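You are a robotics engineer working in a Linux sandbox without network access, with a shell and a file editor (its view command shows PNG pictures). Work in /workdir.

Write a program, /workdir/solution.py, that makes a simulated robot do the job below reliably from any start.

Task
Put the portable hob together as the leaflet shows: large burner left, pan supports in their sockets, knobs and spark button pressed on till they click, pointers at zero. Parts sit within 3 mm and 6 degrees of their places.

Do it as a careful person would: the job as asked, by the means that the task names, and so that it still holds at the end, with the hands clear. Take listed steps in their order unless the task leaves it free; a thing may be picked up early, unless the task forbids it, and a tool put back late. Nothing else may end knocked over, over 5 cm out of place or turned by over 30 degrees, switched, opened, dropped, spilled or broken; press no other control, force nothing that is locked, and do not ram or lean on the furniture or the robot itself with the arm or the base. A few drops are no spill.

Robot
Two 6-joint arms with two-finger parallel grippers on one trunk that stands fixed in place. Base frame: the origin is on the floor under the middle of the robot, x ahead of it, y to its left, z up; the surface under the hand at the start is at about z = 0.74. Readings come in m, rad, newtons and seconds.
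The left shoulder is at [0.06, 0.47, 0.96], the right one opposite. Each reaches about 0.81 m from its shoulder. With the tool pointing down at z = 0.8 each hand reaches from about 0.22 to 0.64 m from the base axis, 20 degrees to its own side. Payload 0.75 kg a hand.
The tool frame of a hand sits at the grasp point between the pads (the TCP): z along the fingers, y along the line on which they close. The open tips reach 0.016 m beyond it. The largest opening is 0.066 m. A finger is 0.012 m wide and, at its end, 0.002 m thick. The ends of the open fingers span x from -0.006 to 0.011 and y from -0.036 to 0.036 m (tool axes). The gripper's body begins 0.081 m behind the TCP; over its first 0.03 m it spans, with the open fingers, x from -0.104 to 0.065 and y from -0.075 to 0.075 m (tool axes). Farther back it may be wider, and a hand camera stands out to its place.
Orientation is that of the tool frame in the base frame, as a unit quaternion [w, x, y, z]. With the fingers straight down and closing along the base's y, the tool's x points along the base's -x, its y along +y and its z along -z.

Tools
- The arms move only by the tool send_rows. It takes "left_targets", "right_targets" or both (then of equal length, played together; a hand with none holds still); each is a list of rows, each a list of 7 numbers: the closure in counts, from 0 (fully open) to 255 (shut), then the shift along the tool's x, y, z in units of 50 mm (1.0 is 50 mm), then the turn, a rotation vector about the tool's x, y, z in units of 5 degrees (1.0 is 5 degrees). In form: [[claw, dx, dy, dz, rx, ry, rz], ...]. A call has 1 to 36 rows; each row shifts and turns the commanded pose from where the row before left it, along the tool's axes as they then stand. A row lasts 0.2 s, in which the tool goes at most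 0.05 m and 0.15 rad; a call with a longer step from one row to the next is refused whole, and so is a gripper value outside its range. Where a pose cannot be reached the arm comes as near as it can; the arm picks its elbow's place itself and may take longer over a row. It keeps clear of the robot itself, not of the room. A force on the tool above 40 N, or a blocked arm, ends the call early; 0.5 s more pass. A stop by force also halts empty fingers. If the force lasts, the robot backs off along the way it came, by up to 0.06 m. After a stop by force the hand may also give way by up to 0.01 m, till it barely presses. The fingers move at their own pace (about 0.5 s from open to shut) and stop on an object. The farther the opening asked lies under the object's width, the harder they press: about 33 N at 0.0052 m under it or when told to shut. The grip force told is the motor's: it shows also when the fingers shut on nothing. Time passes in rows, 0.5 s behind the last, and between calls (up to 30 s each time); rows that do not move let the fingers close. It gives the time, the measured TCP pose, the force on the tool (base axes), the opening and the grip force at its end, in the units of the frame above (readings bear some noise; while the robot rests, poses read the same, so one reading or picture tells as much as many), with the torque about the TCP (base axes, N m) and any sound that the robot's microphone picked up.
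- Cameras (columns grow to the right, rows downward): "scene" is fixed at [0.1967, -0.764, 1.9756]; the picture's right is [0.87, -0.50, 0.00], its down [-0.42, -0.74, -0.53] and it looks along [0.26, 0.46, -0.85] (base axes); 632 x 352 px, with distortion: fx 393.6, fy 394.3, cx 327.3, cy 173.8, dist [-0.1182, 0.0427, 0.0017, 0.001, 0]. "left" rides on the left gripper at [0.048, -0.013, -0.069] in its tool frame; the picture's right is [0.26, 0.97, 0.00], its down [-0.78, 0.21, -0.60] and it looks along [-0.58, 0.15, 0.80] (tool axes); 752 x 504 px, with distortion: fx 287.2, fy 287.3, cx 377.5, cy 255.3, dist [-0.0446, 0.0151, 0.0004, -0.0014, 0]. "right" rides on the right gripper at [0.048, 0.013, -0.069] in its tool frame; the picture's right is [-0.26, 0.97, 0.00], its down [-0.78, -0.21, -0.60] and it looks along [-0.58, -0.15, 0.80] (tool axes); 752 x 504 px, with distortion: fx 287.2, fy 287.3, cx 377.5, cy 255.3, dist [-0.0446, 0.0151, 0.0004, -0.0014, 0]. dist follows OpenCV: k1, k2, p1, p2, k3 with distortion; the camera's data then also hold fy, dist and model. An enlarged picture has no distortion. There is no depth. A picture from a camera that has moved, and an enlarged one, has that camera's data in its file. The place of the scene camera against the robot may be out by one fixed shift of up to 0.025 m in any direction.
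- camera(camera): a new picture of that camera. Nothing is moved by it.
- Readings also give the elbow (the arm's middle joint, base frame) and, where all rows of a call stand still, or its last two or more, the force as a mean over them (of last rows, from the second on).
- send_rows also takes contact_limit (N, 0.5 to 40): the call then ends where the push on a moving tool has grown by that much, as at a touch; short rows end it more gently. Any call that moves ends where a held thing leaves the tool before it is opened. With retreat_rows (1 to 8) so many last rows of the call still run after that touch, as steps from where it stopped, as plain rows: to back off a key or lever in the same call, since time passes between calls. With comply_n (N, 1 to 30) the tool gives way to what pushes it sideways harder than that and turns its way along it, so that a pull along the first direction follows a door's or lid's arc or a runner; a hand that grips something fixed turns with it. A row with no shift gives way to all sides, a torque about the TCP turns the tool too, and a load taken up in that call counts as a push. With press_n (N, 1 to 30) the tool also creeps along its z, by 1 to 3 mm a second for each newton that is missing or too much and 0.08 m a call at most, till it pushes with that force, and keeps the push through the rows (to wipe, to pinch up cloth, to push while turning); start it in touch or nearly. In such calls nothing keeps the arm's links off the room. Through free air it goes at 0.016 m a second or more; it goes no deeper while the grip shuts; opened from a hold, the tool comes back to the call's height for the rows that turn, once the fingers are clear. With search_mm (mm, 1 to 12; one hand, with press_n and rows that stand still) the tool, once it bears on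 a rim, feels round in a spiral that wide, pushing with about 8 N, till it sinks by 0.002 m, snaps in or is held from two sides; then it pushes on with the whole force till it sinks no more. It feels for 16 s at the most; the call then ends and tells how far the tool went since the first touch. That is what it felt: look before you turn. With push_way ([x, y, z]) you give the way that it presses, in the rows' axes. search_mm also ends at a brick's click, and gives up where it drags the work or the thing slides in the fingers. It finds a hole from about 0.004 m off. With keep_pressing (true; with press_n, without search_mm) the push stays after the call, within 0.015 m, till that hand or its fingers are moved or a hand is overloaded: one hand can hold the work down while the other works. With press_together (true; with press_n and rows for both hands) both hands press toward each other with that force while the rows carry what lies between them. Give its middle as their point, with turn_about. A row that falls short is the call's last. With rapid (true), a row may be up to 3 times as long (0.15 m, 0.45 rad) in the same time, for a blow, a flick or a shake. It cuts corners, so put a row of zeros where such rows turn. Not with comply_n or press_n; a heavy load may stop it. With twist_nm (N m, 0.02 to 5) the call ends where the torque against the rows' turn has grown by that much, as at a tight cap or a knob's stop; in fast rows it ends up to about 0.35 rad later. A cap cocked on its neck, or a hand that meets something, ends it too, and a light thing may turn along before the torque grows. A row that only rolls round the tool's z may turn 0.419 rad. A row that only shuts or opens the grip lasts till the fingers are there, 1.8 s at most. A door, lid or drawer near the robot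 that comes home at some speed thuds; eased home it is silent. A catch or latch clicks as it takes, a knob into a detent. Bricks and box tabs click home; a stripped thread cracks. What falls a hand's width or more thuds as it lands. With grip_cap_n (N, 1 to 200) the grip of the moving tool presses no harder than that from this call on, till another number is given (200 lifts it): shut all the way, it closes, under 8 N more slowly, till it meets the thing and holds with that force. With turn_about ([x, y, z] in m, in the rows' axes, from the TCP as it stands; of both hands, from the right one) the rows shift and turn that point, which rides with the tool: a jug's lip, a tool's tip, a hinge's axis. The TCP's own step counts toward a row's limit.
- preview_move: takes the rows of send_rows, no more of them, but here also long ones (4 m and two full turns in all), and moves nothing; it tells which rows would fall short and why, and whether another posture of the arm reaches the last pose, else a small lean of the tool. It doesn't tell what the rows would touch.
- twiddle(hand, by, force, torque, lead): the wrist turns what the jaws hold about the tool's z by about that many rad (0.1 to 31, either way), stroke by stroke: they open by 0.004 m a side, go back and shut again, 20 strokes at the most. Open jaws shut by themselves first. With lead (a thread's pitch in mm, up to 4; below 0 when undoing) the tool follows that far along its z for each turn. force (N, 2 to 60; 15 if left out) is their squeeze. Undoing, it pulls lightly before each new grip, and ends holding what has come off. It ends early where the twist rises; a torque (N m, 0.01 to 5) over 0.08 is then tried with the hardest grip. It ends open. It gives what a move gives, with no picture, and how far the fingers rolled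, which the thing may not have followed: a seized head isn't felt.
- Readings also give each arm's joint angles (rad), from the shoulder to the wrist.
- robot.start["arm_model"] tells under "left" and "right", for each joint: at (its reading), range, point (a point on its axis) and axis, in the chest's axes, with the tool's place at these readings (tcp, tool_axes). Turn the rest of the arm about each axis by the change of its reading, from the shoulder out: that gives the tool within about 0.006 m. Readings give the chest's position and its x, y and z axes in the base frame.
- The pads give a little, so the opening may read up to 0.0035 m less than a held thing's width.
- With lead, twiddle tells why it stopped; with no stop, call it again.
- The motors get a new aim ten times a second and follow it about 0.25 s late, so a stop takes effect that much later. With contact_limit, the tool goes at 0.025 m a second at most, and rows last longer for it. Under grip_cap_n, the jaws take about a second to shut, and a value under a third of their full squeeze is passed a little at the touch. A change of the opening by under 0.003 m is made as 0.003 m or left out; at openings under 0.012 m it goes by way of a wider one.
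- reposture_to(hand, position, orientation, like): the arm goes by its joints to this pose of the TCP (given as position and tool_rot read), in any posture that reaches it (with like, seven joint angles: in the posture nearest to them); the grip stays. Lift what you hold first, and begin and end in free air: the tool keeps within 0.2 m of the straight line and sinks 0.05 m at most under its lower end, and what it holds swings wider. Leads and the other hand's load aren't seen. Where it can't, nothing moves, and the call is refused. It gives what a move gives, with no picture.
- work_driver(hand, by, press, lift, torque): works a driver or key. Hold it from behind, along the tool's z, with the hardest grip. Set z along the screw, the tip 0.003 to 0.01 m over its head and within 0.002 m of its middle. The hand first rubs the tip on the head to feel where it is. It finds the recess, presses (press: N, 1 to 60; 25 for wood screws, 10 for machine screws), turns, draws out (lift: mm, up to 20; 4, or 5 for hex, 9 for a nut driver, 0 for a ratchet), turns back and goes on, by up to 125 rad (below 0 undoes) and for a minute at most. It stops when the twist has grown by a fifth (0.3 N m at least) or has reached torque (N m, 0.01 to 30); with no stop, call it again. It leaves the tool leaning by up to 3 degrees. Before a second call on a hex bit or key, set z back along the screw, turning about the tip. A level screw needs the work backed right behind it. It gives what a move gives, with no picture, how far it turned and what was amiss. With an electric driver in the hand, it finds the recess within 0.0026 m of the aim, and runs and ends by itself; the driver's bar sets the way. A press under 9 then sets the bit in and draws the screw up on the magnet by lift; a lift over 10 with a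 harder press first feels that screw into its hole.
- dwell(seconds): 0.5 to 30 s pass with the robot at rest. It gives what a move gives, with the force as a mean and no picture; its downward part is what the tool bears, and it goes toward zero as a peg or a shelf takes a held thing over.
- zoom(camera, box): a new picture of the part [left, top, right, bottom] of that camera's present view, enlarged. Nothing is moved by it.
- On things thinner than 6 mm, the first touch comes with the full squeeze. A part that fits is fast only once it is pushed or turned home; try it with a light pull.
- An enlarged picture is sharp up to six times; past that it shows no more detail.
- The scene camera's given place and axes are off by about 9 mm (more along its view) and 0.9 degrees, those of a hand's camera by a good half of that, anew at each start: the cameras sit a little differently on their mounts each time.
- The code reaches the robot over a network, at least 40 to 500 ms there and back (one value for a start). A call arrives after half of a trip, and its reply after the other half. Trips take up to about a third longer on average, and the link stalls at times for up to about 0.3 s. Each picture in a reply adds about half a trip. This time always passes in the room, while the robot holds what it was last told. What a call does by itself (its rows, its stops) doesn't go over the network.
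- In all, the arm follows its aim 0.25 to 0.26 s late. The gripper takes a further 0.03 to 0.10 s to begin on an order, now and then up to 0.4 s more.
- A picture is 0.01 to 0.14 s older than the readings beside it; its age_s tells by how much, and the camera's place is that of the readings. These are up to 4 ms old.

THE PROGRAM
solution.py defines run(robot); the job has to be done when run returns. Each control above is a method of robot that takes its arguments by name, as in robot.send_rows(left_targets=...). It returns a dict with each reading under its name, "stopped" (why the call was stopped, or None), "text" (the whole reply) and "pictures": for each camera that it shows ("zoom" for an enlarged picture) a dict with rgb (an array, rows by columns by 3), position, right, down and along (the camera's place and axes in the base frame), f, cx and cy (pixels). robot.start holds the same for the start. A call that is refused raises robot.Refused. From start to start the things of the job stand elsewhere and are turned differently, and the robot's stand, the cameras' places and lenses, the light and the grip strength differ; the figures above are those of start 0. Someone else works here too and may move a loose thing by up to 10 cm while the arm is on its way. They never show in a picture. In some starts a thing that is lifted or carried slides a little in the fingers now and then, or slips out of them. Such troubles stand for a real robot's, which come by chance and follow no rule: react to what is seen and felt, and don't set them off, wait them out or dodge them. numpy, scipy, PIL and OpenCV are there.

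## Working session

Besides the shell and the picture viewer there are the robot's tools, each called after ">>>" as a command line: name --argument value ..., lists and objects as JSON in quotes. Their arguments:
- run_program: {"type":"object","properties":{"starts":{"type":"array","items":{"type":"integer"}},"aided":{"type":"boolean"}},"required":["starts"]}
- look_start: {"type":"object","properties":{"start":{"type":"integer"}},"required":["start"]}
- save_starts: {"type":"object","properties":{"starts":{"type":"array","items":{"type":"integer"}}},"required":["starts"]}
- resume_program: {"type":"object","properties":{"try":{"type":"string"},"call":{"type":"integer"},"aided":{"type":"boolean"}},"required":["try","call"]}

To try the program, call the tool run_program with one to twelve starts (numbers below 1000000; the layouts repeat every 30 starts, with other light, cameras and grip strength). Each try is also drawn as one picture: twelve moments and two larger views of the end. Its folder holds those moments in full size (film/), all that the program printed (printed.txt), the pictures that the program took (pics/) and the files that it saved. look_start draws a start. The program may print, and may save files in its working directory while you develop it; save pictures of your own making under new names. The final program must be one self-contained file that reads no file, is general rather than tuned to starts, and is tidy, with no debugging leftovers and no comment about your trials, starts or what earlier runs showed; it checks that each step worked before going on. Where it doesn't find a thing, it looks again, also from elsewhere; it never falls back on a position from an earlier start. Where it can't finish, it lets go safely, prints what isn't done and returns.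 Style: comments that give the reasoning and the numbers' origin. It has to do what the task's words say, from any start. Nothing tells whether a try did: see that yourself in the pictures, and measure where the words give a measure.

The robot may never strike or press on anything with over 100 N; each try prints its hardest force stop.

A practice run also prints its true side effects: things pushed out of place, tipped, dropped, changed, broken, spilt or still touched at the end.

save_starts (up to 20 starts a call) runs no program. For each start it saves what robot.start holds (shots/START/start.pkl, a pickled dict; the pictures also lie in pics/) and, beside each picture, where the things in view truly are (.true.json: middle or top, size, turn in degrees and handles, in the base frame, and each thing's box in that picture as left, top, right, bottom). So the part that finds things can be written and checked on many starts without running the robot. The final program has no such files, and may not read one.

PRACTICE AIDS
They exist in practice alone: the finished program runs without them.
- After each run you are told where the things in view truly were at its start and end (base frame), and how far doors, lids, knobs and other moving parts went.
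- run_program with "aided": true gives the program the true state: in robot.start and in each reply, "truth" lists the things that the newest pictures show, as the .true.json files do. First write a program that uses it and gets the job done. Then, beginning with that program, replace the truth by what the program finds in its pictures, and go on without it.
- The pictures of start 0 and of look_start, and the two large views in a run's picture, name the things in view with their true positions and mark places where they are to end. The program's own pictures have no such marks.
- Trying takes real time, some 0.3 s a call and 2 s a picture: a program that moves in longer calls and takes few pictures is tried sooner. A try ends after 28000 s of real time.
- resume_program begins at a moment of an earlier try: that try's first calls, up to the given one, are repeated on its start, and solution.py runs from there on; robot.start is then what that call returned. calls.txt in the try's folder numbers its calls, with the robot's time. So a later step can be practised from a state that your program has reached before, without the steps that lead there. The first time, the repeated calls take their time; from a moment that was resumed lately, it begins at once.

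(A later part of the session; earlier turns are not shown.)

```bash
cd /workdir && ls && wc -l src/*.py && cat build.py && ls runs | tail -20
```

```text
a1.py
a2.py
a3.py
a4.py
asl.py
ba.py
ba2.py
build.py
cal.py
cal0_left.pkl
cal0_right.pkl
cands.pkl
dev
dr.py
ds.py
e1.py
e2.py
e3.py
e4.py
e5.py
e6.py
e7.py
e8.py
e9.py
ev.py
ev1.py
ev10.py
ev2.py
ev3.py
ev4.py
ev5.py
ev6.py
ev7.py
ev8.py
ev9.py
fin.py
fing.py
geo.py
harness.py
judge.py
lagfit.py
lagfit2.py
lagfit3.py
lagfit4.py
lg.sh
lib.py
mc.py
mock.py
mont.py
mounts.py
off.py
ov.py
pics
runs
shots
sm.py
solution.py
src
src_016
src_020
src_022
start0
study.pkl
study.py
study2.py
t.py
t2.py
tab.py
tr.py
v
views.pkl
views2.pkl
world.py
x1.py
x2.py
x3.py
x4.py
x5.py
xall.py
xdrop.py
xs.py
   97 src/a_geom.py
  236 src/b_view.py
  114 src/c_hob.py
  355 src/c_parts.py
   41 src/d_hand.py
  279 src/e_arm.py
  153 src/f_room.py
  429 src/g_job.py
 1704 total
import sys,glob
lib=''.join(open(f).read() for f in sorted(glob.glob('/workdir/src/*.py')))
open('/workdir/lib.py','w').write(lib)
if len(sys.argv)>1:
    open('/workdir/solution.py','w').write(lib if sys.argv[1]=='final' else lib.replace('def run(robot)','def run_job(robot)')+open('/workdir/harness.py').read()+open(sys.argv[1]).read())
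021_start32
021_start33
021_start34
021_start35
021_start36
021_start37
021_start38
021_start41
021_start42
021_start43
022_start0
022_start1
022_start3
022_start4
022_start5
022_start6
023_start34
023_start35
023_start42
023_start7
```

```bash
cd /workdir && cat src/a_geom.py src/b_view.py src/c_hob.py
```

```text
import copy
from functools import partial

import cv2
import numpy as np
from scipy import ndimage
from scipy.optimize import least_squares
from scipy.spatial.transform import Rotation

DEG = np.pi / 180
UP = np.array([0.0, 0.0, 1.0])
FULL_OPENING = 66.0


# ---------------------------------------------------------------- geometry
# Lengths are in mm, angles in rad, poses are 4 x 4 matrices (or stacks of them).

def shift(x, y=None, z=None):
    """A translation, given as one vector or as three numbers."""
    v = np.asarray(x, float) if y is None else np.stack(np.broadcast_arrays(x, y, z), -1)
    T = np.tile(np.eye(4), v.shape[:-1] + (1, 1))
    T[..., :3, 3] = v
    return T


def turn(axis, angle):
    """A rotation about the coordinate axis 0, 1 or 2."""
    i, j = (axis + 1) % 3, (axis + 2) % 3
    T = np.tile(np.eye(4), np.shape(angle) + (1, 1))
    T[..., i, i] = T[..., j, j] = np.cos(angle)
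    T[..., j, i] = np.sin(angle)
    T[..., i, j] = -np.sin(angle)
    return T


def pose_of(x):
    """The pose with rotation vector x[:3] and translation x[3:]."""
    T = shift(x[..., 3:])
    T[..., :3, :3] = Rotation.from_rotvec(x[..., :3]).as_matrix()
    return T


def vector_of(T):
    """The inverse of pose_of."""
    return np.concatenate([Rotation.from_matrix(T[..., :3, :3]).as_rotvec(), T[..., :3, 3]], -1)


def inv(T):
    return np.linalg.inv(T)


def apply(T, X):
    return X @ np.swapaxes(T[..., :3, :3], -1, -2) + (T[..., None, :3, 3] if T.ndim > 2 else T[:3, 3])


def norm(v):
    return np.linalg.norm(v, axis=-1)


def unit(v):
    return v / np.maximum(norm(v), 1e-9)[..., None]


def wrap(angle, period=2 * np.pi):
    return (angle + period / 2) % period - period / 2


def yaw_of(T):
    return np.arctan2(T[..., 1, 0], T[..., 0, 0])


def tilt_of(T):
    return np.arccos(np.clip(T[..., 2, 2], -1, 1))


def upright(T):
    """The same place and heading, without tilt."""
    return shift(T[..., :3, 3]) @ turn(2, yaw_of(T))


def settled(T):
    """A part's pose without its tilt, if that is no more than pictures feign (6 degrees)."""
    return upright(T) if tilt_of(T) < 0.1 else T


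def leaning(azimuth, lean, roll=0.0):
    """Fingers down, leaning toward the azimuth. Roll 0 puts the camera on the side the hand comes from."""
    return turn(2, azimuth) @ turn(1, np.pi - lean) @ turn(2, roll)


def grid(*axes):
    return np.stack(np.meshgrid(*axes, indexing='ij'), -1).reshape(-1, len(axes))


def ring_points(radius, z, count):
    a = np.arange(count) * 2 * np.pi / count
    return np.c_[radius * np.cos(a), radius * np.sin(a), np.full(count, z)]


# ---------------------------------------------------------------- outlines and pictures
# An outline is an array with one row per edge point: place (3), tangent (3), contrast (1).
# Contrast +1: as the camera sees it, the picture is darker to the left of the tangent (inside a
# loop that runs anticlockwise); -1: lighter there; 0: either.

def circle(radius, z, contrast=0, count=48, centre=(0, 0)):
    X = ring_points(radius, z, count)
    return np.c_[X + [*centre, 0], np.cross(UP, X) / radius, np.full(count, contrast)]


def line(a, b, contrast=0, count=4, inset=0.2):
    a, b = np.array(a, float), np.array(b, float)
    s = np.linspace(inset, 1 - inset, count)[:, None]
    return np.c_[a + s * (b - a), np.tile(unit(b - a), (count, 1)), np.full(count, contrast)]


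def polygon(corners, z, contrast, count=4):
    ends = [[x, y, z] for x, y in corners]
    return np.vstack([line(a, b, contrast, count) for a, b in zip(ends, ends[1:] + ends[:1])])


def facing(rim, eye, taper=0.0):
    """Which points of a level circle on a cylinder or a cone are on the side that faces the eye."""
    return np.sum((np.cross(rim[:, 3:6], UP) + taper * UP) * (eye - rim[:, :3]), axis=1) > 0


def drum(radius, bottom, top, eye, contrast=0, count=48, centre=(0, 0)):
    """The silhouette of an upright cylinder: the near half of its foot, the far half of its top."""
    rim = circle(radius, top, contrast, count, centre)
    rim[facing(rim, eye), 2] = bottom
    return rim


def moved(T, outline):
    return np.c_[apply(T, outline[:, :3]), outline[:, 3:6] @ T[:3, :3].T, outline[:, 6]]


def prism(radius, bottom, top):
    """A cylinder as a convex solid: rows (n, d) with n . x <= d inside."""
    sides = np.c_[ring_points(1, 0, 16), np.full(16, radius)]
    return np.vstack([sides, [0, 0, 1, top], [0, 0, -1, -bottom]])


def box(low, high):
    """A box between two corners as a convex solid."""
    return np.c_[np.vstack([np.eye(3), -np.eye(3)]), np.r_[high, np.negative(low)]]


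def hidden_by(solid, eye, X):
    """Which points the convex solid hides from the eye."""
    rate = (X - eye) @ solid[:, :3].T
    meet = (solid[:, 3] - solid[:, :3] @ eye) / np.where(np.abs(rate) < 1e-9, 1e-9, rate)
    enter = np.where(rate <= -1e-9, meet, 0).max(-1)
    leave = np.where(rate > -1e-9, meet, 1).min(-1)
    return np.maximum(enter, 0) < np.minimum(leave, 1)


def slope_of(rgb, blur):
    """The gradient of the colour that changes most, scaled to length 1 at clear edges and 0 in the grain."""
    smooth = cv2.GaussianBlur(rgb, (0, 0), blur)
    g = np.stack([cv2.Sobel(smooth, cv2.CV_32F, 1, 0), cv2.Sobel(smooth, cv2.CV_32F, 0, 1)], -1)
    best = np.argmax(np.sum(g * g, axis=-1), axis=-1)
    step = np.take_along_axis(g, best[..., None, None], axis=2)[:, :, 0] * (blur * 2.5 / 8)    # in grey levels
    return np.float32(step / (norm(step) + 15)[..., None])


class View:
    """An undistorted picture, the pose of its camera and the things that block its sight."""

    def __init__(self, picture, camera, blinds=()):
        self.rgb = picture['rgb'].astype(np.float32)
        self.f = picture['f']
        self.centre = np.array([picture['cx'], picture['cy']]) - 0.5   # pixel 0 has its middle at 0.5
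        self.camera, self.eye = camera, camera[:3, 3]
        self.blinds = list(blinds)                                     # pairs of a pose and hides(eye, points)
        self.slopes = {}

    def behind(self, blinds):
        """The same view with more things in the way."""
        view = copy.copy(self)
        view.blinds = self.blinds + blinds
        return view

    def project(self, X):
        c = (X - self.eye) @ self.camera[:3, :3]
        return c[..., :2] / np.maximum(c[..., 2:], 1e-3) * self.f + self.centre

    def rays(self, pixels):
        return np.c_[(pixels - self.centre) / self.f, np.ones(len(pixels))] @ self.camera[:3, :3].T

    def on_level(self, pixels, z):
        rays = self.rays(pixels)
        return self.eye + rays * ((z - self.eye[2]) / np.minimum(rays[:, 2:], -1e-3))

    def scale(self, X):
        """Pixels per mm at a place."""
        return self.f / max((X - self.eye) @ self.camera[:3, 2], 1.0)

    def sees(self, X):
        u = self.project(X)
        seen = np.all((u > 3) & (u < np.array(self.rgb.shape[1::-1]) - 4), axis=-1)
        for T, hides in self.blinds:
            back = inv(T)
            seen &= ~hides(apply(back, self.eye), apply(back, X))
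        return seen

    def sample(self, pixels, image=None):
        image = self.rgb if image is None else image
        flat = np.clip(pixels, -9, 9999).reshape(-1, pixels.shape[-2], 2).astype(np.float32)
        found = cv2.remap(image, flat, None, cv2.INTER_LINEAR, borderMode=cv2.BORDER_REPLICATE)
        return found.reshape(pixels.shape[:-1] + image.shape[2:])

    def colours(self, X):
        """The colours at those of the points that are in sight."""
        X = X[self.sees(X)]
        return self.sample(self.project(X)) if len(X) else np.zeros((0, 3))

    def normals(self, outline):
        """Where an outline lies in the picture, and the direction to the right of each tangent."""
        u = self.project(outline[:, :3])
        t = unit(self.project(outline[:, :3] + 0.01 * outline[:, 3:6]) - u)
        return u, np.c_[-t[:, 1], t[:, 0]]

    def reduced(self, factor):
        """The same view, blurred and shrunk by a factor below 1."""
        if factor >= 1:
            return self
        rgb = cv2.GaussianBlur(self.rgb, (0, 0), 1 / factor)
        rgb = cv2.warpAffine(rgb, np.diag([factor, factor, 0])[:2], tuple(int(n * factor) for n in rgb.shape[1::-1]))
        cx, cy = self.centre * factor + 0.5
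        return View({'rgb': rgb, 'f': self.f * factor, 'cx': cx, 'cy': cy}, self.camera, self.blinds)

    def slope(self, blur):
        blur = max(round(blur * 2) / 2, 1.0)
        if blur not in self.slopes:
            self.slopes[blur] = slope_of(self.rgb, blur)
        return self.slopes[blur]

    def match(self, outline, motions, blur):
        """How well the outline lies on edges of the picture (0 to 1) after each of the motions."""
        _, normal = self.normals(outline)
        g = self.sample(self.project(apply(motions, outline[:, :3])), self.slope(blur))
        along = np.sum(g * normal, axis=-1)
        across = np.abs(g[..., 0] * normal[:, 1] - g[..., 1] * normal[:, 0])
        return np.mean(np.where(outline[:, 6] == 0, np.abs(along), along * outline[:, 6]) - across, axis=1)

    def edges(self, outline, reach):
        """The strongest edge within reach (pixels) across each point: pixel, normal, and whether it is clear."""
        u, normal = self.normals(outline)
        steps = np.arange(-np.ceil(reach) - 3, np.ceil(reach) + 3.1, 0.5)
        along = np.c_[normal[:, 1], -normal[:, 0]]
        path = u[:, None] + normal[:, None] * steps[:, None]
        profile = sum(self.sample(path + k * along[:, None]) for k in (-1, 0, 1)) / 3
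        g = ndimage.gaussian_filter1d(profile, 1.8, axis=1, order=1, mode='nearest') * 2
        contrast = outline[:, 6:]
        g = np.where(contrast == 0, np.sqrt(np.mean(g * g, axis=2)), g.mean(axis=2) * contrast)
        peak = (g[:, 6:-6] >= g[:, 5:-7]) & (g[:, 6:-6] >= g[:, 7:-5])
        k = 6 + np.argmax(g[:, 6:-6] * peak / (1 + (steps[6:-6] / reach) ** 2), axis=1)
        before, top, after = (g[np.arange(len(u)), k + d] for d in (-1, 0, 1))
        offset = steps[k] + 0.25 * (before - after) / np.minimum(before - 2 * top + after, -1e-6)
        clear = (top > 1.5) & (top >= before) & (top >= after)
        return u + normal * offset[:, None], normal, clear


class Fit:
    """The pose of a model that lays its outline on the edges of a picture.

    model(eye) gives the outline in the model's frame. The start pose is trusted as far as sigma says
    (three turns and three shifts in the axes of the frame `about`, by default the model's own), and
    up to twice as far is searched. `support` is the share of the outline in sight that lies on edges.
    """

    EDGE_NOISE = 0.6   # pixels; neighbouring points share their errors, so more than their scatter

    def __init__(self, view, model, start, sigma, about=None, search=True):
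        self.view, self.model = view, model
        self.frame = first = start if about is None else about
        self.in_frame = inv(first) @ start
        self.support, self.count, self.information = 0.0, 0, np.zeros((6, 6))
        if search:
            self._search(2 * np.array(sigma, float))
        for reach in (5, 3, 2, 2):
            self._refine(first, np.array(sigma, float), reach)

    @property
    def pose(self):
        return self.frame @ self.in_frame

    def outline(self):
        outline = moved(self.pose, self.model(apply(inv(self.pose), self.view.eye)))
        return outline[self.view.sees(outline[:, :3])]

    def _rates(self, own, normal):
        """How far points of the frame move across their edges, in pixels, with each turn and shift."""
        to_camera = inv(self.view.camera) @ self.frame
        c = apply(to_camera, own)
        push = np.c_[normal, -np.sum(normal * c[:, :2], axis=1) / c[:, 2]] * (self.view.f / c[:, 2:]) @ to_camera[:3, :3]
        return np.c_[np.cross(own, push), push]

    def _search(self, span):
        """Coarse to fine: each round tries a grid of up to 2500 poses, evenly spaced in the picture."""
        for _ in range(6):
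            outline = self.outline()
            outline = outline[::1 + len(outline) // 160]
            if len(outline) < 12:
                return
            rates = self._rates(apply(inv(self.frame), outline[:, :3]), self.view.normals(outline)[1])
            pixels = span * np.sqrt(np.mean(rates ** 2, axis=0))
            step = 1.5
            while np.prod(2 * np.round(pixels / step) + 1) > 2500:
                step *= 1.1
            counts = np.round(pixels / step).astype(int)
            frames = self.frame @ pose_of(grid(*[np.arange(-n, n + 1) * s / max(n, 1) for s, n in zip(span, counts)]))
            self.frame = frames[np.argmax(self.view.match(outline, frames @ inv(self.frame), 0.7 * step))]
            if step < 2:
                return
            span = span * np.minimum(1, 1.2 * step / np.maximum(pixels, 1e-9))

    def _refine(self, first, sigma, reach):
        view, outline = self.view, self.outline()
        if len(outline) < 12:
            self.support, self.count = 0.0, 0
            return
        pixel, normal, clear = view.edges(outline, reach)
        own = apply(inv(self.frame), outline[:, :3])
        for _ in range(3):
            miss = np.sum((view.project(apply(self.frame, own)) - pixel) * normal, axis=1)
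            J = self._rates(own, normal)
            weight = clear / (1 + (miss / (0.4 * reach)) ** 2) ** 2 / self.EDGE_NOISE ** 2
            self.information = J.T @ (J * weight[:, None])
            gradient = J.T @ (weight * miss) + vector_of(inv(first) @ self.frame) / sigma ** 2
            self.frame = self.frame @ pose_of(-np.linalg.solve(self.information + np.diag(sigma ** -2), gradient))
        self.count = int(np.sum(clear & (np.abs(miss) < 1.0)))
        self.support = self.count / len(outline)


# ---------------------------------------------------------------- the hob
# Its frame lies on its top, midway between the burners, x to the back and y to the left.
# All sizes of the hob and its parts were measured in enlarged pictures.

TABLE = 740.0            # height of the work surface, from the robot's description
BOARD = TABLE + 8        # the boards that the parts lie on
HOB_TOP = TABLE + 57
LEFT, RIGHT = 90.0, -90.0          # y of the burners and of their knobs
SOCKET = 48.1                      # the sockets lie this far from a burner in x and in y
SPINDLE_X = -120.0
SOCKETS = [(x, y + dy) for y in (LEFT, RIGHT) for x in (SOCKET, -SOCKET) for dy in (SOCKET, -SOCKET)]
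HOB_MIDDLE, HOB_HALF = np.array([-23, 0, -30]), np.array([129, 185, 30])           # its body
HOB_COLUMNS = np.array([(0, y, 19, 16) for y in (LEFT, RIGHT)] + [(x, y, 7, 6.5) for x, y in SOCKETS]
                       + [(SPINDLE_X, y, 3, 12) for y in (LEFT, 0, RIGHT)])         # x, y, radius, height
LEAFLET_X, LEAFLET_Y, LEAFLET_HALF = 135.0, -35.0, 295.0       # room for the leaflet behind it: front, middle, half width
DARK_SPOTS = np.array(SOCKETS + [(-89.7, y) for y in (LEFT, RIGHT)])             # sockets and printed zeros
RED_SPOTS = np.array([(x, y + dy) for y in (LEFT, RIGHT) for x, dy in ((-117.2, 27.15), (-143, 0))])


def on_table(hob):
    """The hob's pose with the height and the level that the table gives it."""
    return shift(hob[0, 3], hob[1, 3], HOB_TOP) @ turn(2, yaw_of(hob))


def over_hob(X):
    """Which points, given in the hob's frame, lie over its top."""
    return np.all(np.abs(X - HOB_MIDDLE)[..., :2] < HOB_HALF[:2], axis=-1)


def hob_hides(eye, X):
    """Which points the hob's body and the burners' bosses hide from the eye."""
    body = box(HOB_MIDDLE - HOB_HALF, HOB_MIDDLE + HOB_HALF - 5 * UP)
    bosses = [hidden_by(prism(21, 0, 17), eye - [0, y, 0], X - [0, y, 0]) for y in (LEFT, RIGHT)]
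    return np.any([hidden_by(body, eye, X), *bosses], axis=0)


def hob_marks():
    """The printed zero and the two red flames round each spindle."""
    a = np.arange(20) * np.pi / 10
    rounded = np.c_[np.cos(a), np.sin(a)]
    rounded = np.sign(rounded) * np.abs(rounded) ** (2 / 2.6) * [6.25, 4.13]     # a superellipse
    marks = []
    for y in (LEFT, RIGHT):
        marks.append(polygon(rounded + [-89.7, y + 0.4], 0, 1, 1))
        for dy, tip, widest, end, half in ((27.15, -107.9, -119.9, -123.7, 4.4), (0.05, -137.2, -144.4, -147.1, 2.23)):
            marks.append(polygon([(tip, y + dy), (widest, y + dy + half), (end, y + dy), (widest, y + dy - half)], 0, 1))
    return np.vstack(marks)


HOB_MARKS = hob_marks()


def hob_outline(eye):
    bosses = [circle(r, 15.8, contrast, 32, (0, y)) for y in (LEFT, RIGHT) for r, contrast in ((17.5, 0), (11.9, 1))]
    return np.vstack([HOB_MARKS] + bosses + [drum(6.95, 0, 6.45, eye, 1, 32, centre) for centre in SOCKETS])


def spots_on_white(view):
    """The pixels of small dark and of small red spots on a white ground."""
    grey = view.rgb.mean(axis=2)
    ground = cv2.morphologyEx(cv2.GaussianBlur(grey, (0, 0), 1), cv2.MORPH_CLOSE, np.ones((61, 61)))
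    red, green = view.rgb[..., 0], view.rgb[..., 1]
    is_red = (red - green > 0.25 * ground) & (red > 1.5 * green)
    kinds = []
    for mask in ((grey < 0.55 * ground) & ~is_red, is_red):
        _, _, stats, middles = cv2.connectedComponentsWithStats(ndimage.binary_fill_holes(mask).astype(np.uint8))
        spots = []
        for (_, _, width, height, area), middle in zip(stats[1:], middles[1:]):
            if 10 <= area <= 4000 and area > 0.3 * width * height:
                round_it = middle + ring_points(0.5 * max(width, height) + 4, 0, 16)[:, :2]
                colour = np.median(view.sample(round_it), axis=0)
                if colour.min() > max(0.75 * colour.max(), 70):
                    spots.append(middle)
        kinds.append(np.array(spots).reshape(-1, 2))
    return kinds


def find_hob(view):
    """The hob's pose from its pattern of spots, wherever it stands and with a camera some degrees off."""
    dark, red = spots_on_white(view)
    pixels = np.vstack([dark, red])
    if len(pixels) < 6:
        return None
    seen = view.on_level(pixels, HOB_TOP)[:, :2] @ [1, 1j]
    model = np.vstack([DARK_SPOTS, RED_SPOTS]) @ [1, 1j]
    other_kind = (np.arange(len(model)) < len(DARK_SPOTS))[:, None] != (np.arange(len(seen)) < len(dark))
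    # Two pairs of spots fix a turn, a shift and a scale; the other spots vote.
    m, s = np.nonzero(~other_kind)
    i, j = np.triu_indices(len(m), 1)
    apart = np.abs(model[m[j]] - model[m[i]]) > 80
    i, j = i[apart], j[apart]
    factor = (seen[s[j]] - seen[s[i]]) / (model[m[j]] - model[m[i]])
    likely = (np.abs(np.abs(factor) - 1) < 0.25) & (factor.real > 0)       # the knobs face the robot
    if not likely.any():
        return None
    factor, origin = factor[likely], (seen[s[i]] - factor * model[m[i]])[likely]
    misses = np.abs((origin[:, None] + factor[:, None] * model)[..., None] - seen) + 1e3 * other_kind
    best = np.argmax(np.maximum(0, 1 - (misses.min(axis=2) / 14) ** 2).sum(axis=1))
    hit = misses[best].min(axis=1) < 14
    if hit.sum() < 6:
        return None
    spots = np.c_[model.real, model.imag, 3.0 * (np.arange(len(model)) < len(SOCKETS))][hit]
    pixels = pixels[misses[best].argmin(axis=1)][hit]
    start = shift(origin[best].real, origin[best].imag, HOB_TOP) @ turn(2, np.angle(factor[best]))
    sigma = np.array([0.1, 0.1, 0.3, 50, 50, 30])

    def errors(x):
        return np.r_[(view.project(apply(start @ pose_of(x), spots)) - pixels).ravel(), x / sigma]

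    rough = start @ pose_of(least_squares(errors, np.zeros(6), loss='soft_l1', x_scale=sigma).x)
    fit = Fit(view, hob_outline, rough, sigma, search=False)
    return fit if fit.support > 0.5 and fit.count > 80 else None
```

```bash
cd /workdir && cat src/c_parts.py src/d_hand.py
```

```text
# ---------------------------------------------------------------- the parts
# A part's frame lies in the middle of its underside, with z up.

def brightness(colours):
    return float(np.median(colours.max(axis=1))) if len(colours) else np.nan


def tint(colours):
    """The median colour over its strongest channel."""
    colour = np.median(colours, axis=0) + 4 if len(colours) else np.full(3, np.nan)
    return colour / colour.max()


def bar_outline(middle, tangent, width, height, eye):
    """Both silhouette edges of a dark level bar of rectangular section."""
    side = np.cross(tangent, UP)
    right = np.cross(tangent, eye - middle)
    corner = side * np.sign(np.sum(right * side, axis=1))[:, None] * width / 2 + UP * np.sign(right[:, 2:]) * height / 2
    return np.vstack([np.c_[middle + s * corner, tangent, np.full(len(middle), s)] for s in (1, -1)])


class Kind:
    """A sort of part. The defaults are those of a round one that is pinched across its diameter."""

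    symmetry = 0          # 0: round; n: the same after 1/n of a turn
    sharpest = 3.0        # pixels per mm beyond which detail only disturbs the outline
    on_top = True         # whether it still lies open when all is done
    clicks = False        # whether it is pressed home
    entry = 5.0           # how far above its seat it meets what guides it
    sway = 0.2            # how far it may turn in the fingers, as far as a picture can tell

    def __init__(self, radius, height, grip_height):
        self.radius, self.height, self.grip_height = radius, height, grip_height
        self.key = radius, height                 # the circle (radius, z) by which it is first spotted
        self.width = 2 * radius                   # between the fingers when it is held
        self.opening = min(self.width + 14, FULL_OPENING)
        self.columns = np.array([[0, 0, radius, height]])

    def hides(self, eye, X):
        return hidden_by(prism(self.radius + 1, 0, self.height + 0.5), eye, X)

    def fills(self, opening):
        """Whether shut fingers at that opening hold it; their pads give by up to 3.5 mm."""
        return max(self.width - 4, 0.6) < opening < self.width + 2

    def grips(self):
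        """Grip poses and their costs: a leaning hand reaches farther, and with its camera on top it sees best."""
        lean, roll = grid(np.arange(10, 49, 3) * DEG, [0, np.pi]).T
        poses = shift(0, 0, self.grip_height) @ leaning(0, lean, roll)
        return poses, np.where(roll > 0, np.abs(lean - 0.4), 1 + 8 * lean)

    def way_out(self, grip):
        """The line on which the open fingers come and go, as a step that rises by 1 mm."""
        way = UP - grip[2, 1] * grip[:3, 1]      # as steep as can be without closing in on the part
        return way / way[2]

    def hull(self):
        return np.vstack([ring_points(self.radius, self.height / 2, 12), ring_points(self.radius / 2, 0, 6)])


class Liner(Kind):
    entry, on_top = 16.0, False

    def __init__(self):
        super().__init__(57.5, 14.0, 7.5)
        self.key, self.width, self.opening = (56.6, 14.0), 2.0, 10.0
        self.columns = np.vstack([[0, 0, 47, 2], np.insert(ring_points(52, 14, 36), 2, 6.0, axis=1)])     # floor and wall

    def outline(self, eye):
        floor, skirt, bore = circle(44.7, 2, 0, 64), circle(57.5, 12.3, 0, 80), circle(19.6, 0, 0, 40)
        rise = (eye[2] - 2) / np.maximum(np.sum(np.cross(floor[:, 3:6], UP) * (eye - floor[:, :3]), axis=1), 1e-3)
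        edges = [circle(57.5, 14, 0, 80), floor[rise > 1.2], circle(19.6, 2, 0, 40)]
        if norm(eye) < 200:        # from near by the sheet's thickness shows, and one edge could pass for the next
            edges += [circle(55.7, 14, 0, 80), skirt[facing(skirt, eye)], bore[~facing(bore, eye)]]
        return np.vstack(edges)

    def hides(self, eye, X):
        on_floor = eye + (X - eye) * np.minimum((eye[2] - 2) / (eye[2] - X[:, 2:]), 1)
        return super().hides(eye, X) & (norm(on_floor[:, :2]) > 19) & (X[:, 2] < norm(X[:, :2]).clip(47) - 43)

    def plausible(self, view, T):
        return tint(view.colours(apply(T, ring_points(33, 2, 24)))).min() > 0.7

    def grips(self):
        """Too wide for the hand, it is taken by its wall, which slopes at 47 degrees, 8 mm down from the rim."""
        return shift(-51.1, 0, self.grip_height) @ leaning(0, 43.3 * DEG, np.array([1, -1]) * np.pi / 2), np.zeros(2)

    def way_out(self, grip):
        return grip[:3, 2] / grip[2, 2]          # along the wall

    def hull(self):
        return np.vstack([ring_points(57.5, 12, 24), ring_points(45, 0, 24), ring_points(25, 0, 8)])


class Head(Kind):
    entry, on_top = 16.0, False

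    def __init__(self, radius):
        super().__init__(radius, 33.0, 20.0)

    def outline(self, eye):
        return np.vstack([circle(self.radius, 33, 0, 64), circle(self.radius - 3, 33, 0, 48), circle(7.9, 26.4, 1, 32)])

    def plausible(self, view, T):
        floor = view.colours(apply(T, ring_points(12, 27, 12)))
        return tint(floor).min() > 0.7 and brightness(view.colours(apply(T, ring_points(3, 27, 6)))) < 0.75 * brightness(floor)


class Ring(Kind):
    on_top = False
    sharpest = 1.3        # blurs away the teeth, which are 1.7 mm deep
    sway = 0.004          # the teeth and the bore's wall mimic a tilt

    def __init__(self, radius, bore):
        super().__init__(radius, 16.0, 9.0)
        self.bore, self.key = bore, (radius - 0.8, 16.0)

    def outline(self, eye):
        foot = circle(self.bore + 1, 0, 0, 48)
        foot = foot[norm(foot[:, :2] + (eye[:2] - foot[:, :2]) * 16 / eye[2]) < self.bore - 0.5]       # seen through the bore
        return np.vstack([drum(self.radius - 0.7, 5, 15.5, eye, 0, 72), circle(self.bore + 0.7, 15.5, 0, 48), foot])

    def plausible(self, view, T):
        red, green, blue = tint(view.colours(apply(T, ring_points((self.radius + self.bore) / 2, 16, 24))))
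        return red > 0.95 and green > 0.5 and blue < 0.85 * green


class Cap(Kind):
    sway = 0.004          # a disc's silhouette hardly shows a tilt

    def __init__(self, radius):
        super().__init__(radius, 13.0, 7.5)
        self.key = radius, 9.5

    def outline(self, eye):
        return drum(self.radius, 5.3, 10.8, eye, 0, 96)

    def plausible(self, view, T):
        """Dark, grey and smooth: other round things have edges inside."""
        X = apply(T, np.vstack([ring_points(self.radius * k, 12, 16) for k in (0.15, 0.3, 0.45, 0.6, 0.75)]))
        top, round_it = view.colours(X), view.colours(apply(T, ring_points(self.radius + 10, 0, 24)))
        if not (tint(top).min() > 0.7 and brightness(top) < 0.85 * brightness(round_it)):
            return False
        return np.mean(norm(view.sample(view.project(X[view.sees(X)]), view.slope(1)))) < 0.43


class Support(Kind):
    """Four legs on a circle of 68 mm, a hoop round them, and a prong inward from the top of each."""

    symmetry, entry = 4, 6.5

    def __init__(self):
        super().__init__(71.0, 61.0, 52.0)
        self.key, self.width, self.opening = (68.0, 22.5), 4.7, 18.0
        prongs = np.vstack([ring_points(r, 61, 4) for r in np.linspace(39, 68, 5)])
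        self.columns = np.insert(np.vstack([prongs, ring_points(68, 26, 48)]), 2, 4.0, axis=1)

    def hides(self, eye, X):
        under, over = (norm((X + (eye - X) * (z - X[:, 2:]) / (eye[2] - X[:, 2:]))[:, :2]) for z in (19, 26))
        hoop = (np.minimum(under, over) < 72) & (np.maximum(under, over) > 64) & (X[:, 2] < 19)
        prong, leg = box([35, -3.3, 53], [72, 3.3, 62]), box([64, -3.8, 0], [72, 3.8, 53])
        quarters = turn(2, np.arange(4) * np.pi / 2)
        return np.any([hoop] + [hidden_by(bar, apply(T, eye), apply(T, X)) for T in quarters for bar in (prong, leg)], axis=0)

    def outline(self, eye):
        hoop = circle(67.9, 22.5, 0, 72)
        hoop = hoop[np.abs(hoop[:, :2]).min(axis=1) > 8]
        bars = [bar_outline(hoop[:, :3], hoop[:, 3:6], 6, 6, eye)]
        for out in ring_points(1, 0, 4):
            prong = line(36 * out + 57.5 * UP, 65 * out + 57.5 * UP, 0, 8, 0.1)
            bars.append(bar_outline(prong[:, :3], prong[:, 3:6], 4.7, 7, eye))
            leg = np.vstack([line(68 * out + a * UP, 68 * out + b * UP, 0, 5, 0.1) for a, b in ((1, 18), (28, 53))])
            right = 2.9 * unit(np.cross(UP, eye - 68 * out))
            if eye[2] < 5 * norm((eye - 68 * out)[:2]):
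                bars += [leg + [*(s * right), 0, 0, 0, s] for s in (1, -1)]
        return np.vstack(bars)

    def plausible(self, view, T):
        hoop, inside = (brightness(view.colours(apply(T, ring_points(r, 22.5, 36)))) for r in (68, 57))
        return hoop < 0.85 * inside

    def grips(self):
        """By a prong, near its inner end, where the weight has the least lever."""
        lean, roll = grid(np.arange(0, 31, 5) * DEG, [0, np.pi]).T
        return shift(-44, 0, self.grip_height) @ leaning(0, lean, roll), 2 * np.abs(lean - 0.45) + 0.5 * (roll == 0)

    def hull(self):
        return np.vstack([ring_points(68, 0, 4), ring_points(70, 19.5, 24), ring_points(36, 54, 4)])


class Knob(Kind):
    """A round foot with a bar on top; the white pointer lies along x."""

    symmetry, clicks, entry, sway = 1, True, 12.0, 0.03

    def __init__(self):
        super().__init__(18.0, 27.4, 17.5)
        self.key, self.width, self.opening = (17.0, 6.5), 11.0, 25.0

    def outline(self, eye):
        foot, shoulder = circle(17.9, 0, 1, 72), circle(16.2, 12.7, 1, 72)
        foot = np.where(facing(foot, eye, 0.13)[:, None], foot, shoulder)
        bar = box([-17, -6.5, 13], [17, 6.5, 28])
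        pointer = polygon([(2, -1.63), (13.7, -1.63), (13.7, 1.63), (2, 1.63)], 27.4, -1, 6)
        return np.vstack([foot[~hidden_by(bar, eye, foot[:, :3])], pointer])

    def plausible(self, view, T):
        foot, round_it = (brightness(view.colours(apply(T, ring_points(r, z, 16)))) for r, z in ((11, 14.7), (28, 0)))
        pointer = view.colours(apply(T, ring_points(9, 27.4, 36)))
        return foot < 0.55 * round_it and pointer.max(initial=0) > 2.5 * foot

    def grips(self):
        """By the bar, which squares it to the hand, with the fingertips just over the foot."""
        lean, roll = grid(np.arange(-30, 31, 5) * DEG, [0, np.pi]).T
        return shift(0, 0, self.grip_height + 5 * np.abs(np.sin(lean))) @ leaning(0, lean, roll), 2 * np.abs(lean)


class Button(Kind):
    clicks, entry, sway = True, 12.0, 0.004

    def __init__(self):
        super().__init__(9.0, 18.0, 9.0)
        self.key = 9.0, 10.0

    def outline(self, eye):
        return np.vstack([drum(9, 0, 16.2, eye, 0, 48), circle(7.05, 18.2, 0, 24)])

    def plausible(self, view, T):
        """Red, where glare does not whiten it."""
        colours = view.colours(apply(T, np.vstack([ring_points(r, 12, 12) for r in (2, 4, 6, 8)]))) + 4
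        return np.sum(colours[:, 1:].max(axis=1) < 0.55 * colours[:, 0]) > 14

    def grips(self):
        lean, roll = grid(np.arange(0, 41, 5) * DEG, [0, np.pi]).T
        return shift(0, 0, self.grip_height) @ leaning(0, lean, roll), lean + 0.5 * (roll == 0)


def locate(view, kind, start, aside, depth=3.0, tilt=0.008):
    """Fit a part that stands about upright; aside, depth and tilt say how well its pose is known."""
    view = view.reduced(kind.sharpest / view.scale(start[:3, 3]))
    return Fit(view, kind.outline, start, [tilt, tilt, 0.05 if kind.symmetry else 1e-4, aside, aside, depth])


def locate_held(view, kind, start, grip, carried):
    """Fit a part in the fingers, where it may have settled a little if it was carried since the last picture.

    Glare and the hob's edges can fake a larger turn or slide, so that counts only if it fits clearly better.
    """
    view = view.reduced(kind.sharpest / view.scale(start[:3, 3]))

    def fit(turns, shifts, search=True):
        return Fit(view, kind.outline, start, [*np.minimum(turns, kind.sway), *shifts], grip, search)

    best = fit([0.02, 0.01, 0.03], [1, 0.7, 1]) if carried else fit([0.002] * 3, [0.3] * 3, search=False)
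    turned = fit([0.05, 0.1, 0.04], [1.5, 1, 1.5])
    best = turned if turned.support > max(best.support + 0.08, 0.6) else best
    if best.support < (0.55 if carried else 0.3):
        slid = fit([0.07, 0.2, 0.04], [4, 1, 4])
        best = slid if slid.support > max(best.support + 0.2, 0.65) else best
    return best


def headings(view, kind, T):
    """The pose turned so that a knob's pointer or a support's prongs lie on those in the picture."""
    if not kind.symmetry:
        return T
    mark = np.array([[6, 0, 27.4], [9, 0, 27.4], [12, 0, 27.4]] if kind.symmetry == 1 else
                    np.vstack([ring_points(r, 60, 4) for r in range(40, 68, 4)]), float)
    turned = T @ turn(2, np.arange(0, 2 * np.pi / kind.symmetry, 1.5 * DEG))
    light = view.sample(view.project(apply(turned, mark))).max(axis=-1).mean(axis=-1)
    light = ndimage.gaussian_filter1d(light, 2, mode='wrap')
    return turned[np.argmax(light) if kind.symmetry == 1 else np.argmin(light)]


def circles(view, kind, level, slack):
    """The places at a level round which edges run like a part's key circle, give or take slack mm; the clearest first."""
    radius, height = kind.key
    cell, half = 1.5, 280                # the picture is laid flat on the circle's level, 840 mm square
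    steps = cell * np.arange(-half, half)
    plane = grid(view.eye[0] + steps, view.eye[1] + steps, [level + height])
    pixels = view.project(plane).reshape(2 * half, 2 * half, 2)
    inside = np.all((pixels > 0) & (pixels < view.rgb.shape[1::-1]), axis=-1)
    gy, gx = np.moveaxis(slope_of(view.sample(pixels), 1.5) * inside[..., None], -1, 0)
    doubled = (gx + 1j * gy) ** 2 / (np.hypot(gx, gy) + 1e-6)     # doubling the angle drops the edge's sign
    count = int((radius + 2 * slack) / cell) + 2
    reach = np.arange(-count, count + 1) * cell
    offset = reach[:, None] + 1j * reach
    bands = (radius - 3.5, radius + 3.5) if kind.symmetry == 4 else (radius,)
    kernel = sum(np.exp(-((np.abs(offset) - band) / slack) ** 2) for band in bands)
    kernel = kernel / kernel.sum() * np.exp(2j * np.angle(offset))
    score = sum(cv2.filter2D(np.float32(part(doubled)), -1, np.float32(part(kernel))) for part in (np.real, np.imag))
    peaks = np.flatnonzero((score > 0.33 / slack) & (score == ndimage.maximum_filter(score, int(radius / cell) | 1)))
    middles = plane[peaks[np.argsort(-score.ravel()[peaks])]]
    return middles[unit(view.eye - middles)[:, 2] > 0.68] - height * UP        # flatter views deceive


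def confirm(view, kind, start, aside, depth=3.0, tilt=0.008):
    """The fit of a part near that pose, if the colours are right and a good part of its outline shows; else None."""
    if not kind.plausible(view, start):
        return None
    fit = locate(view, kind, headings(view, kind, start), aside, depth, tilt)
    fit = locate(view, kind, headings(view, kind, fit.pose), 1.5, depth, tilt) if kind.symmetry else fit
    whole = len(kind.outline(apply(inv(fit.pose), view.eye)))
    return fit if fit.support > 0.55 and fit.count > 0.45 * whole and kind.plausible(view, fit.pose) else None


def clearest_first(fits):
    return sorted(filter(None, fits), key=lambda fit: -fit.support)


def spot(view, kind, level):
    """The poses of all parts of a kind that stand upright at that level, the clearest first."""
    fits = clearest_first(confirm(view, kind, shift(place), 2.5) for place in circles(view, kind, level, 1.5)[:12])
    # The level is surer than a distance told from the size: slide each along the line of sight onto it.
    height = kind.key[1]
    return [shift(view.on_level(view.project(apply(fit.pose, height * UP[None])), level + height)[0] - height * UP)
            @ turn(2, yaw_of(fit.pose)) for fit in fits if fit.support > 0.65 and abs(fit.pose[2, 3] - level) < 10]


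def spot_aslant(view, kind, near, within):
    """Poses that a part may have near a place, if it leans by up to 80 degrees and lies up to 30 mm higher or lower."""
    radius, height = kind.key
    places = circles(view, kind, near[2], max(0.12 * radius, 1.5))
    leans = grid(np.arange(-5, 6), np.arange(-5, 6), [0], [0], [0], [0]) * 15 * DEG
    leans, fits = pose_of(leans[norm(leans) < 1.4]), []
    coarse = view.reduced(min(kind.sharpest, max(25 / radius, 0.6)) / view.scale(near))
    for middle in places[norm(places - near) < within][:4] + height * UP:
        ray, steps = unit(middle - view.eye), np.linspace(-0.24, 0.24, 7) * min(radius, 40)
        shifts = shift((grid(steps, steps, [0])[:, None] + np.arange(-30, 31, 15)[:, None] * ray).reshape(-1, 3))
        starts, scores = [], []
        for T in shift(middle) @ leans[leans[:, :3, 2] @ ray < -0.5] @ shift(-height * UP):
            outline = moved(T, kind.outline(apply(inv(T), view.eye)))
            match = coarse.match(outline[::1 + len(outline) // 80], shifts, 1)
            starts.append(shifts[np.argmax(match)] @ T)
            scores.append(match.max())
        starts = np.array(starts)[np.argsort(scores)[::-1]]
        for _ in range(3):      # a circle looks the same when it leans the other way from the line of sight
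            fits.append(confirm(view, kind, starts[0], 1.5, 8, 0.1))
            starts = starts[tilt_of(inv(starts[0]) @ starts) > 20 * DEG]
    return [fit.pose for fit in clearest_first(fits)]


def agreed(views, kind, guesses):
    """Of several guesses at a part's pose, the one that pictures from different sides bear out best; or None."""
    def trial(pose):
        fits = [locate(view, kind, pose, 2, 2, 0.03) for view in views if unit(view.eye - pose[:3, 3]) @ pose[:3, 2] > 0.5]
        fits = [fit for fit in fits if fit.support > 0.55 and fit.count > 30 and kind.plausible(fit.view, fit.pose)]
        if len(fits) < 3:
            return 0.0, None
        mean = pose @ pose_of(np.mean([vector_of(inv(pose) @ fit.pose) for fit in fits], axis=0))
        return sum(fit.support for fit in fits), settled(mean)

    return max(map(trial, guesses), key=lambda result: result[0])[1]


# ---------------------------------------------------------------- the hand
# The grip frame has the tool's axes; its origin is midway between the very ends of the fingers.

def claw_for(opening):
    return float(np.clip(255 * (1 - opening / FULL_OPENING), 0, 255))


def finger_outline(opening):
    """The edges near both fingertips that the hand's camera sees against the ground."""
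    lines = []
    for side in (1, -1):
        front, back = np.array([4.95, side * opening / 2, 0]), np.array([-4.95, side * opening / 2, 0])
        outer = front + [0, side * 2.1, 0]
        chain = [(outer + 24 * np.array([0.203, side * 0.437, -1]), outer), (front, back),
                 (back, back + 30 * np.array([-0.358, side * 0.1, -1]))]
        lines += [line(a, b, side, 16, 0.12) for a, b in chain]
    return np.vstack(lines)


def finger_solids(opening, margin=1.2):
    """Each finger as a wedge, with the block at its root."""
    solids = []
    for side in (1, -1):
        wedge = np.array([[0, 0, 1, 0], [0, -1, -0.1, 0], [0, 1, 0.437, 2.1], [-1, 0, 0.358, 4.95],
                          [1, 0, 0.37, 4.95], [1, 0.47, 0.41, 5.95]])
        root = np.array([[0, 0, 1, -50], [0, -1, -0.1, 0], [0, 1, 0, 45], [-1, 0, 0, 35], [1, 0, 0.2, 13]])
        for planes in (wedge, root):
            planes = np.vstack([planes, [0, 0, -1, 62.0]])          # cut off before the camera
            planes[:, 3] += planes[:, 1] * opening / 2 + margin * norm(planes[:, :3])
            solids.append(planes * [1, side, 1, 1])
    return solids


def in_sight(cameras, X):
    """Which points a camera sees well: from above, and beyond the open fingers or between them."""
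    c = apply(inv(cameras), X)
    across, down = np.abs(c[..., 0] / c[..., 2]), c[..., 1] / c[..., 2]
    free = np.where(down < -0.36, (across < 1.1) & (down > -0.76), (across < 0.2) & (down < 0.6))
    return free & (c[..., 2] > 0) & (cameras[:, None, 2, 3] - X[:, 2] > 0.75 * norm(c))
```

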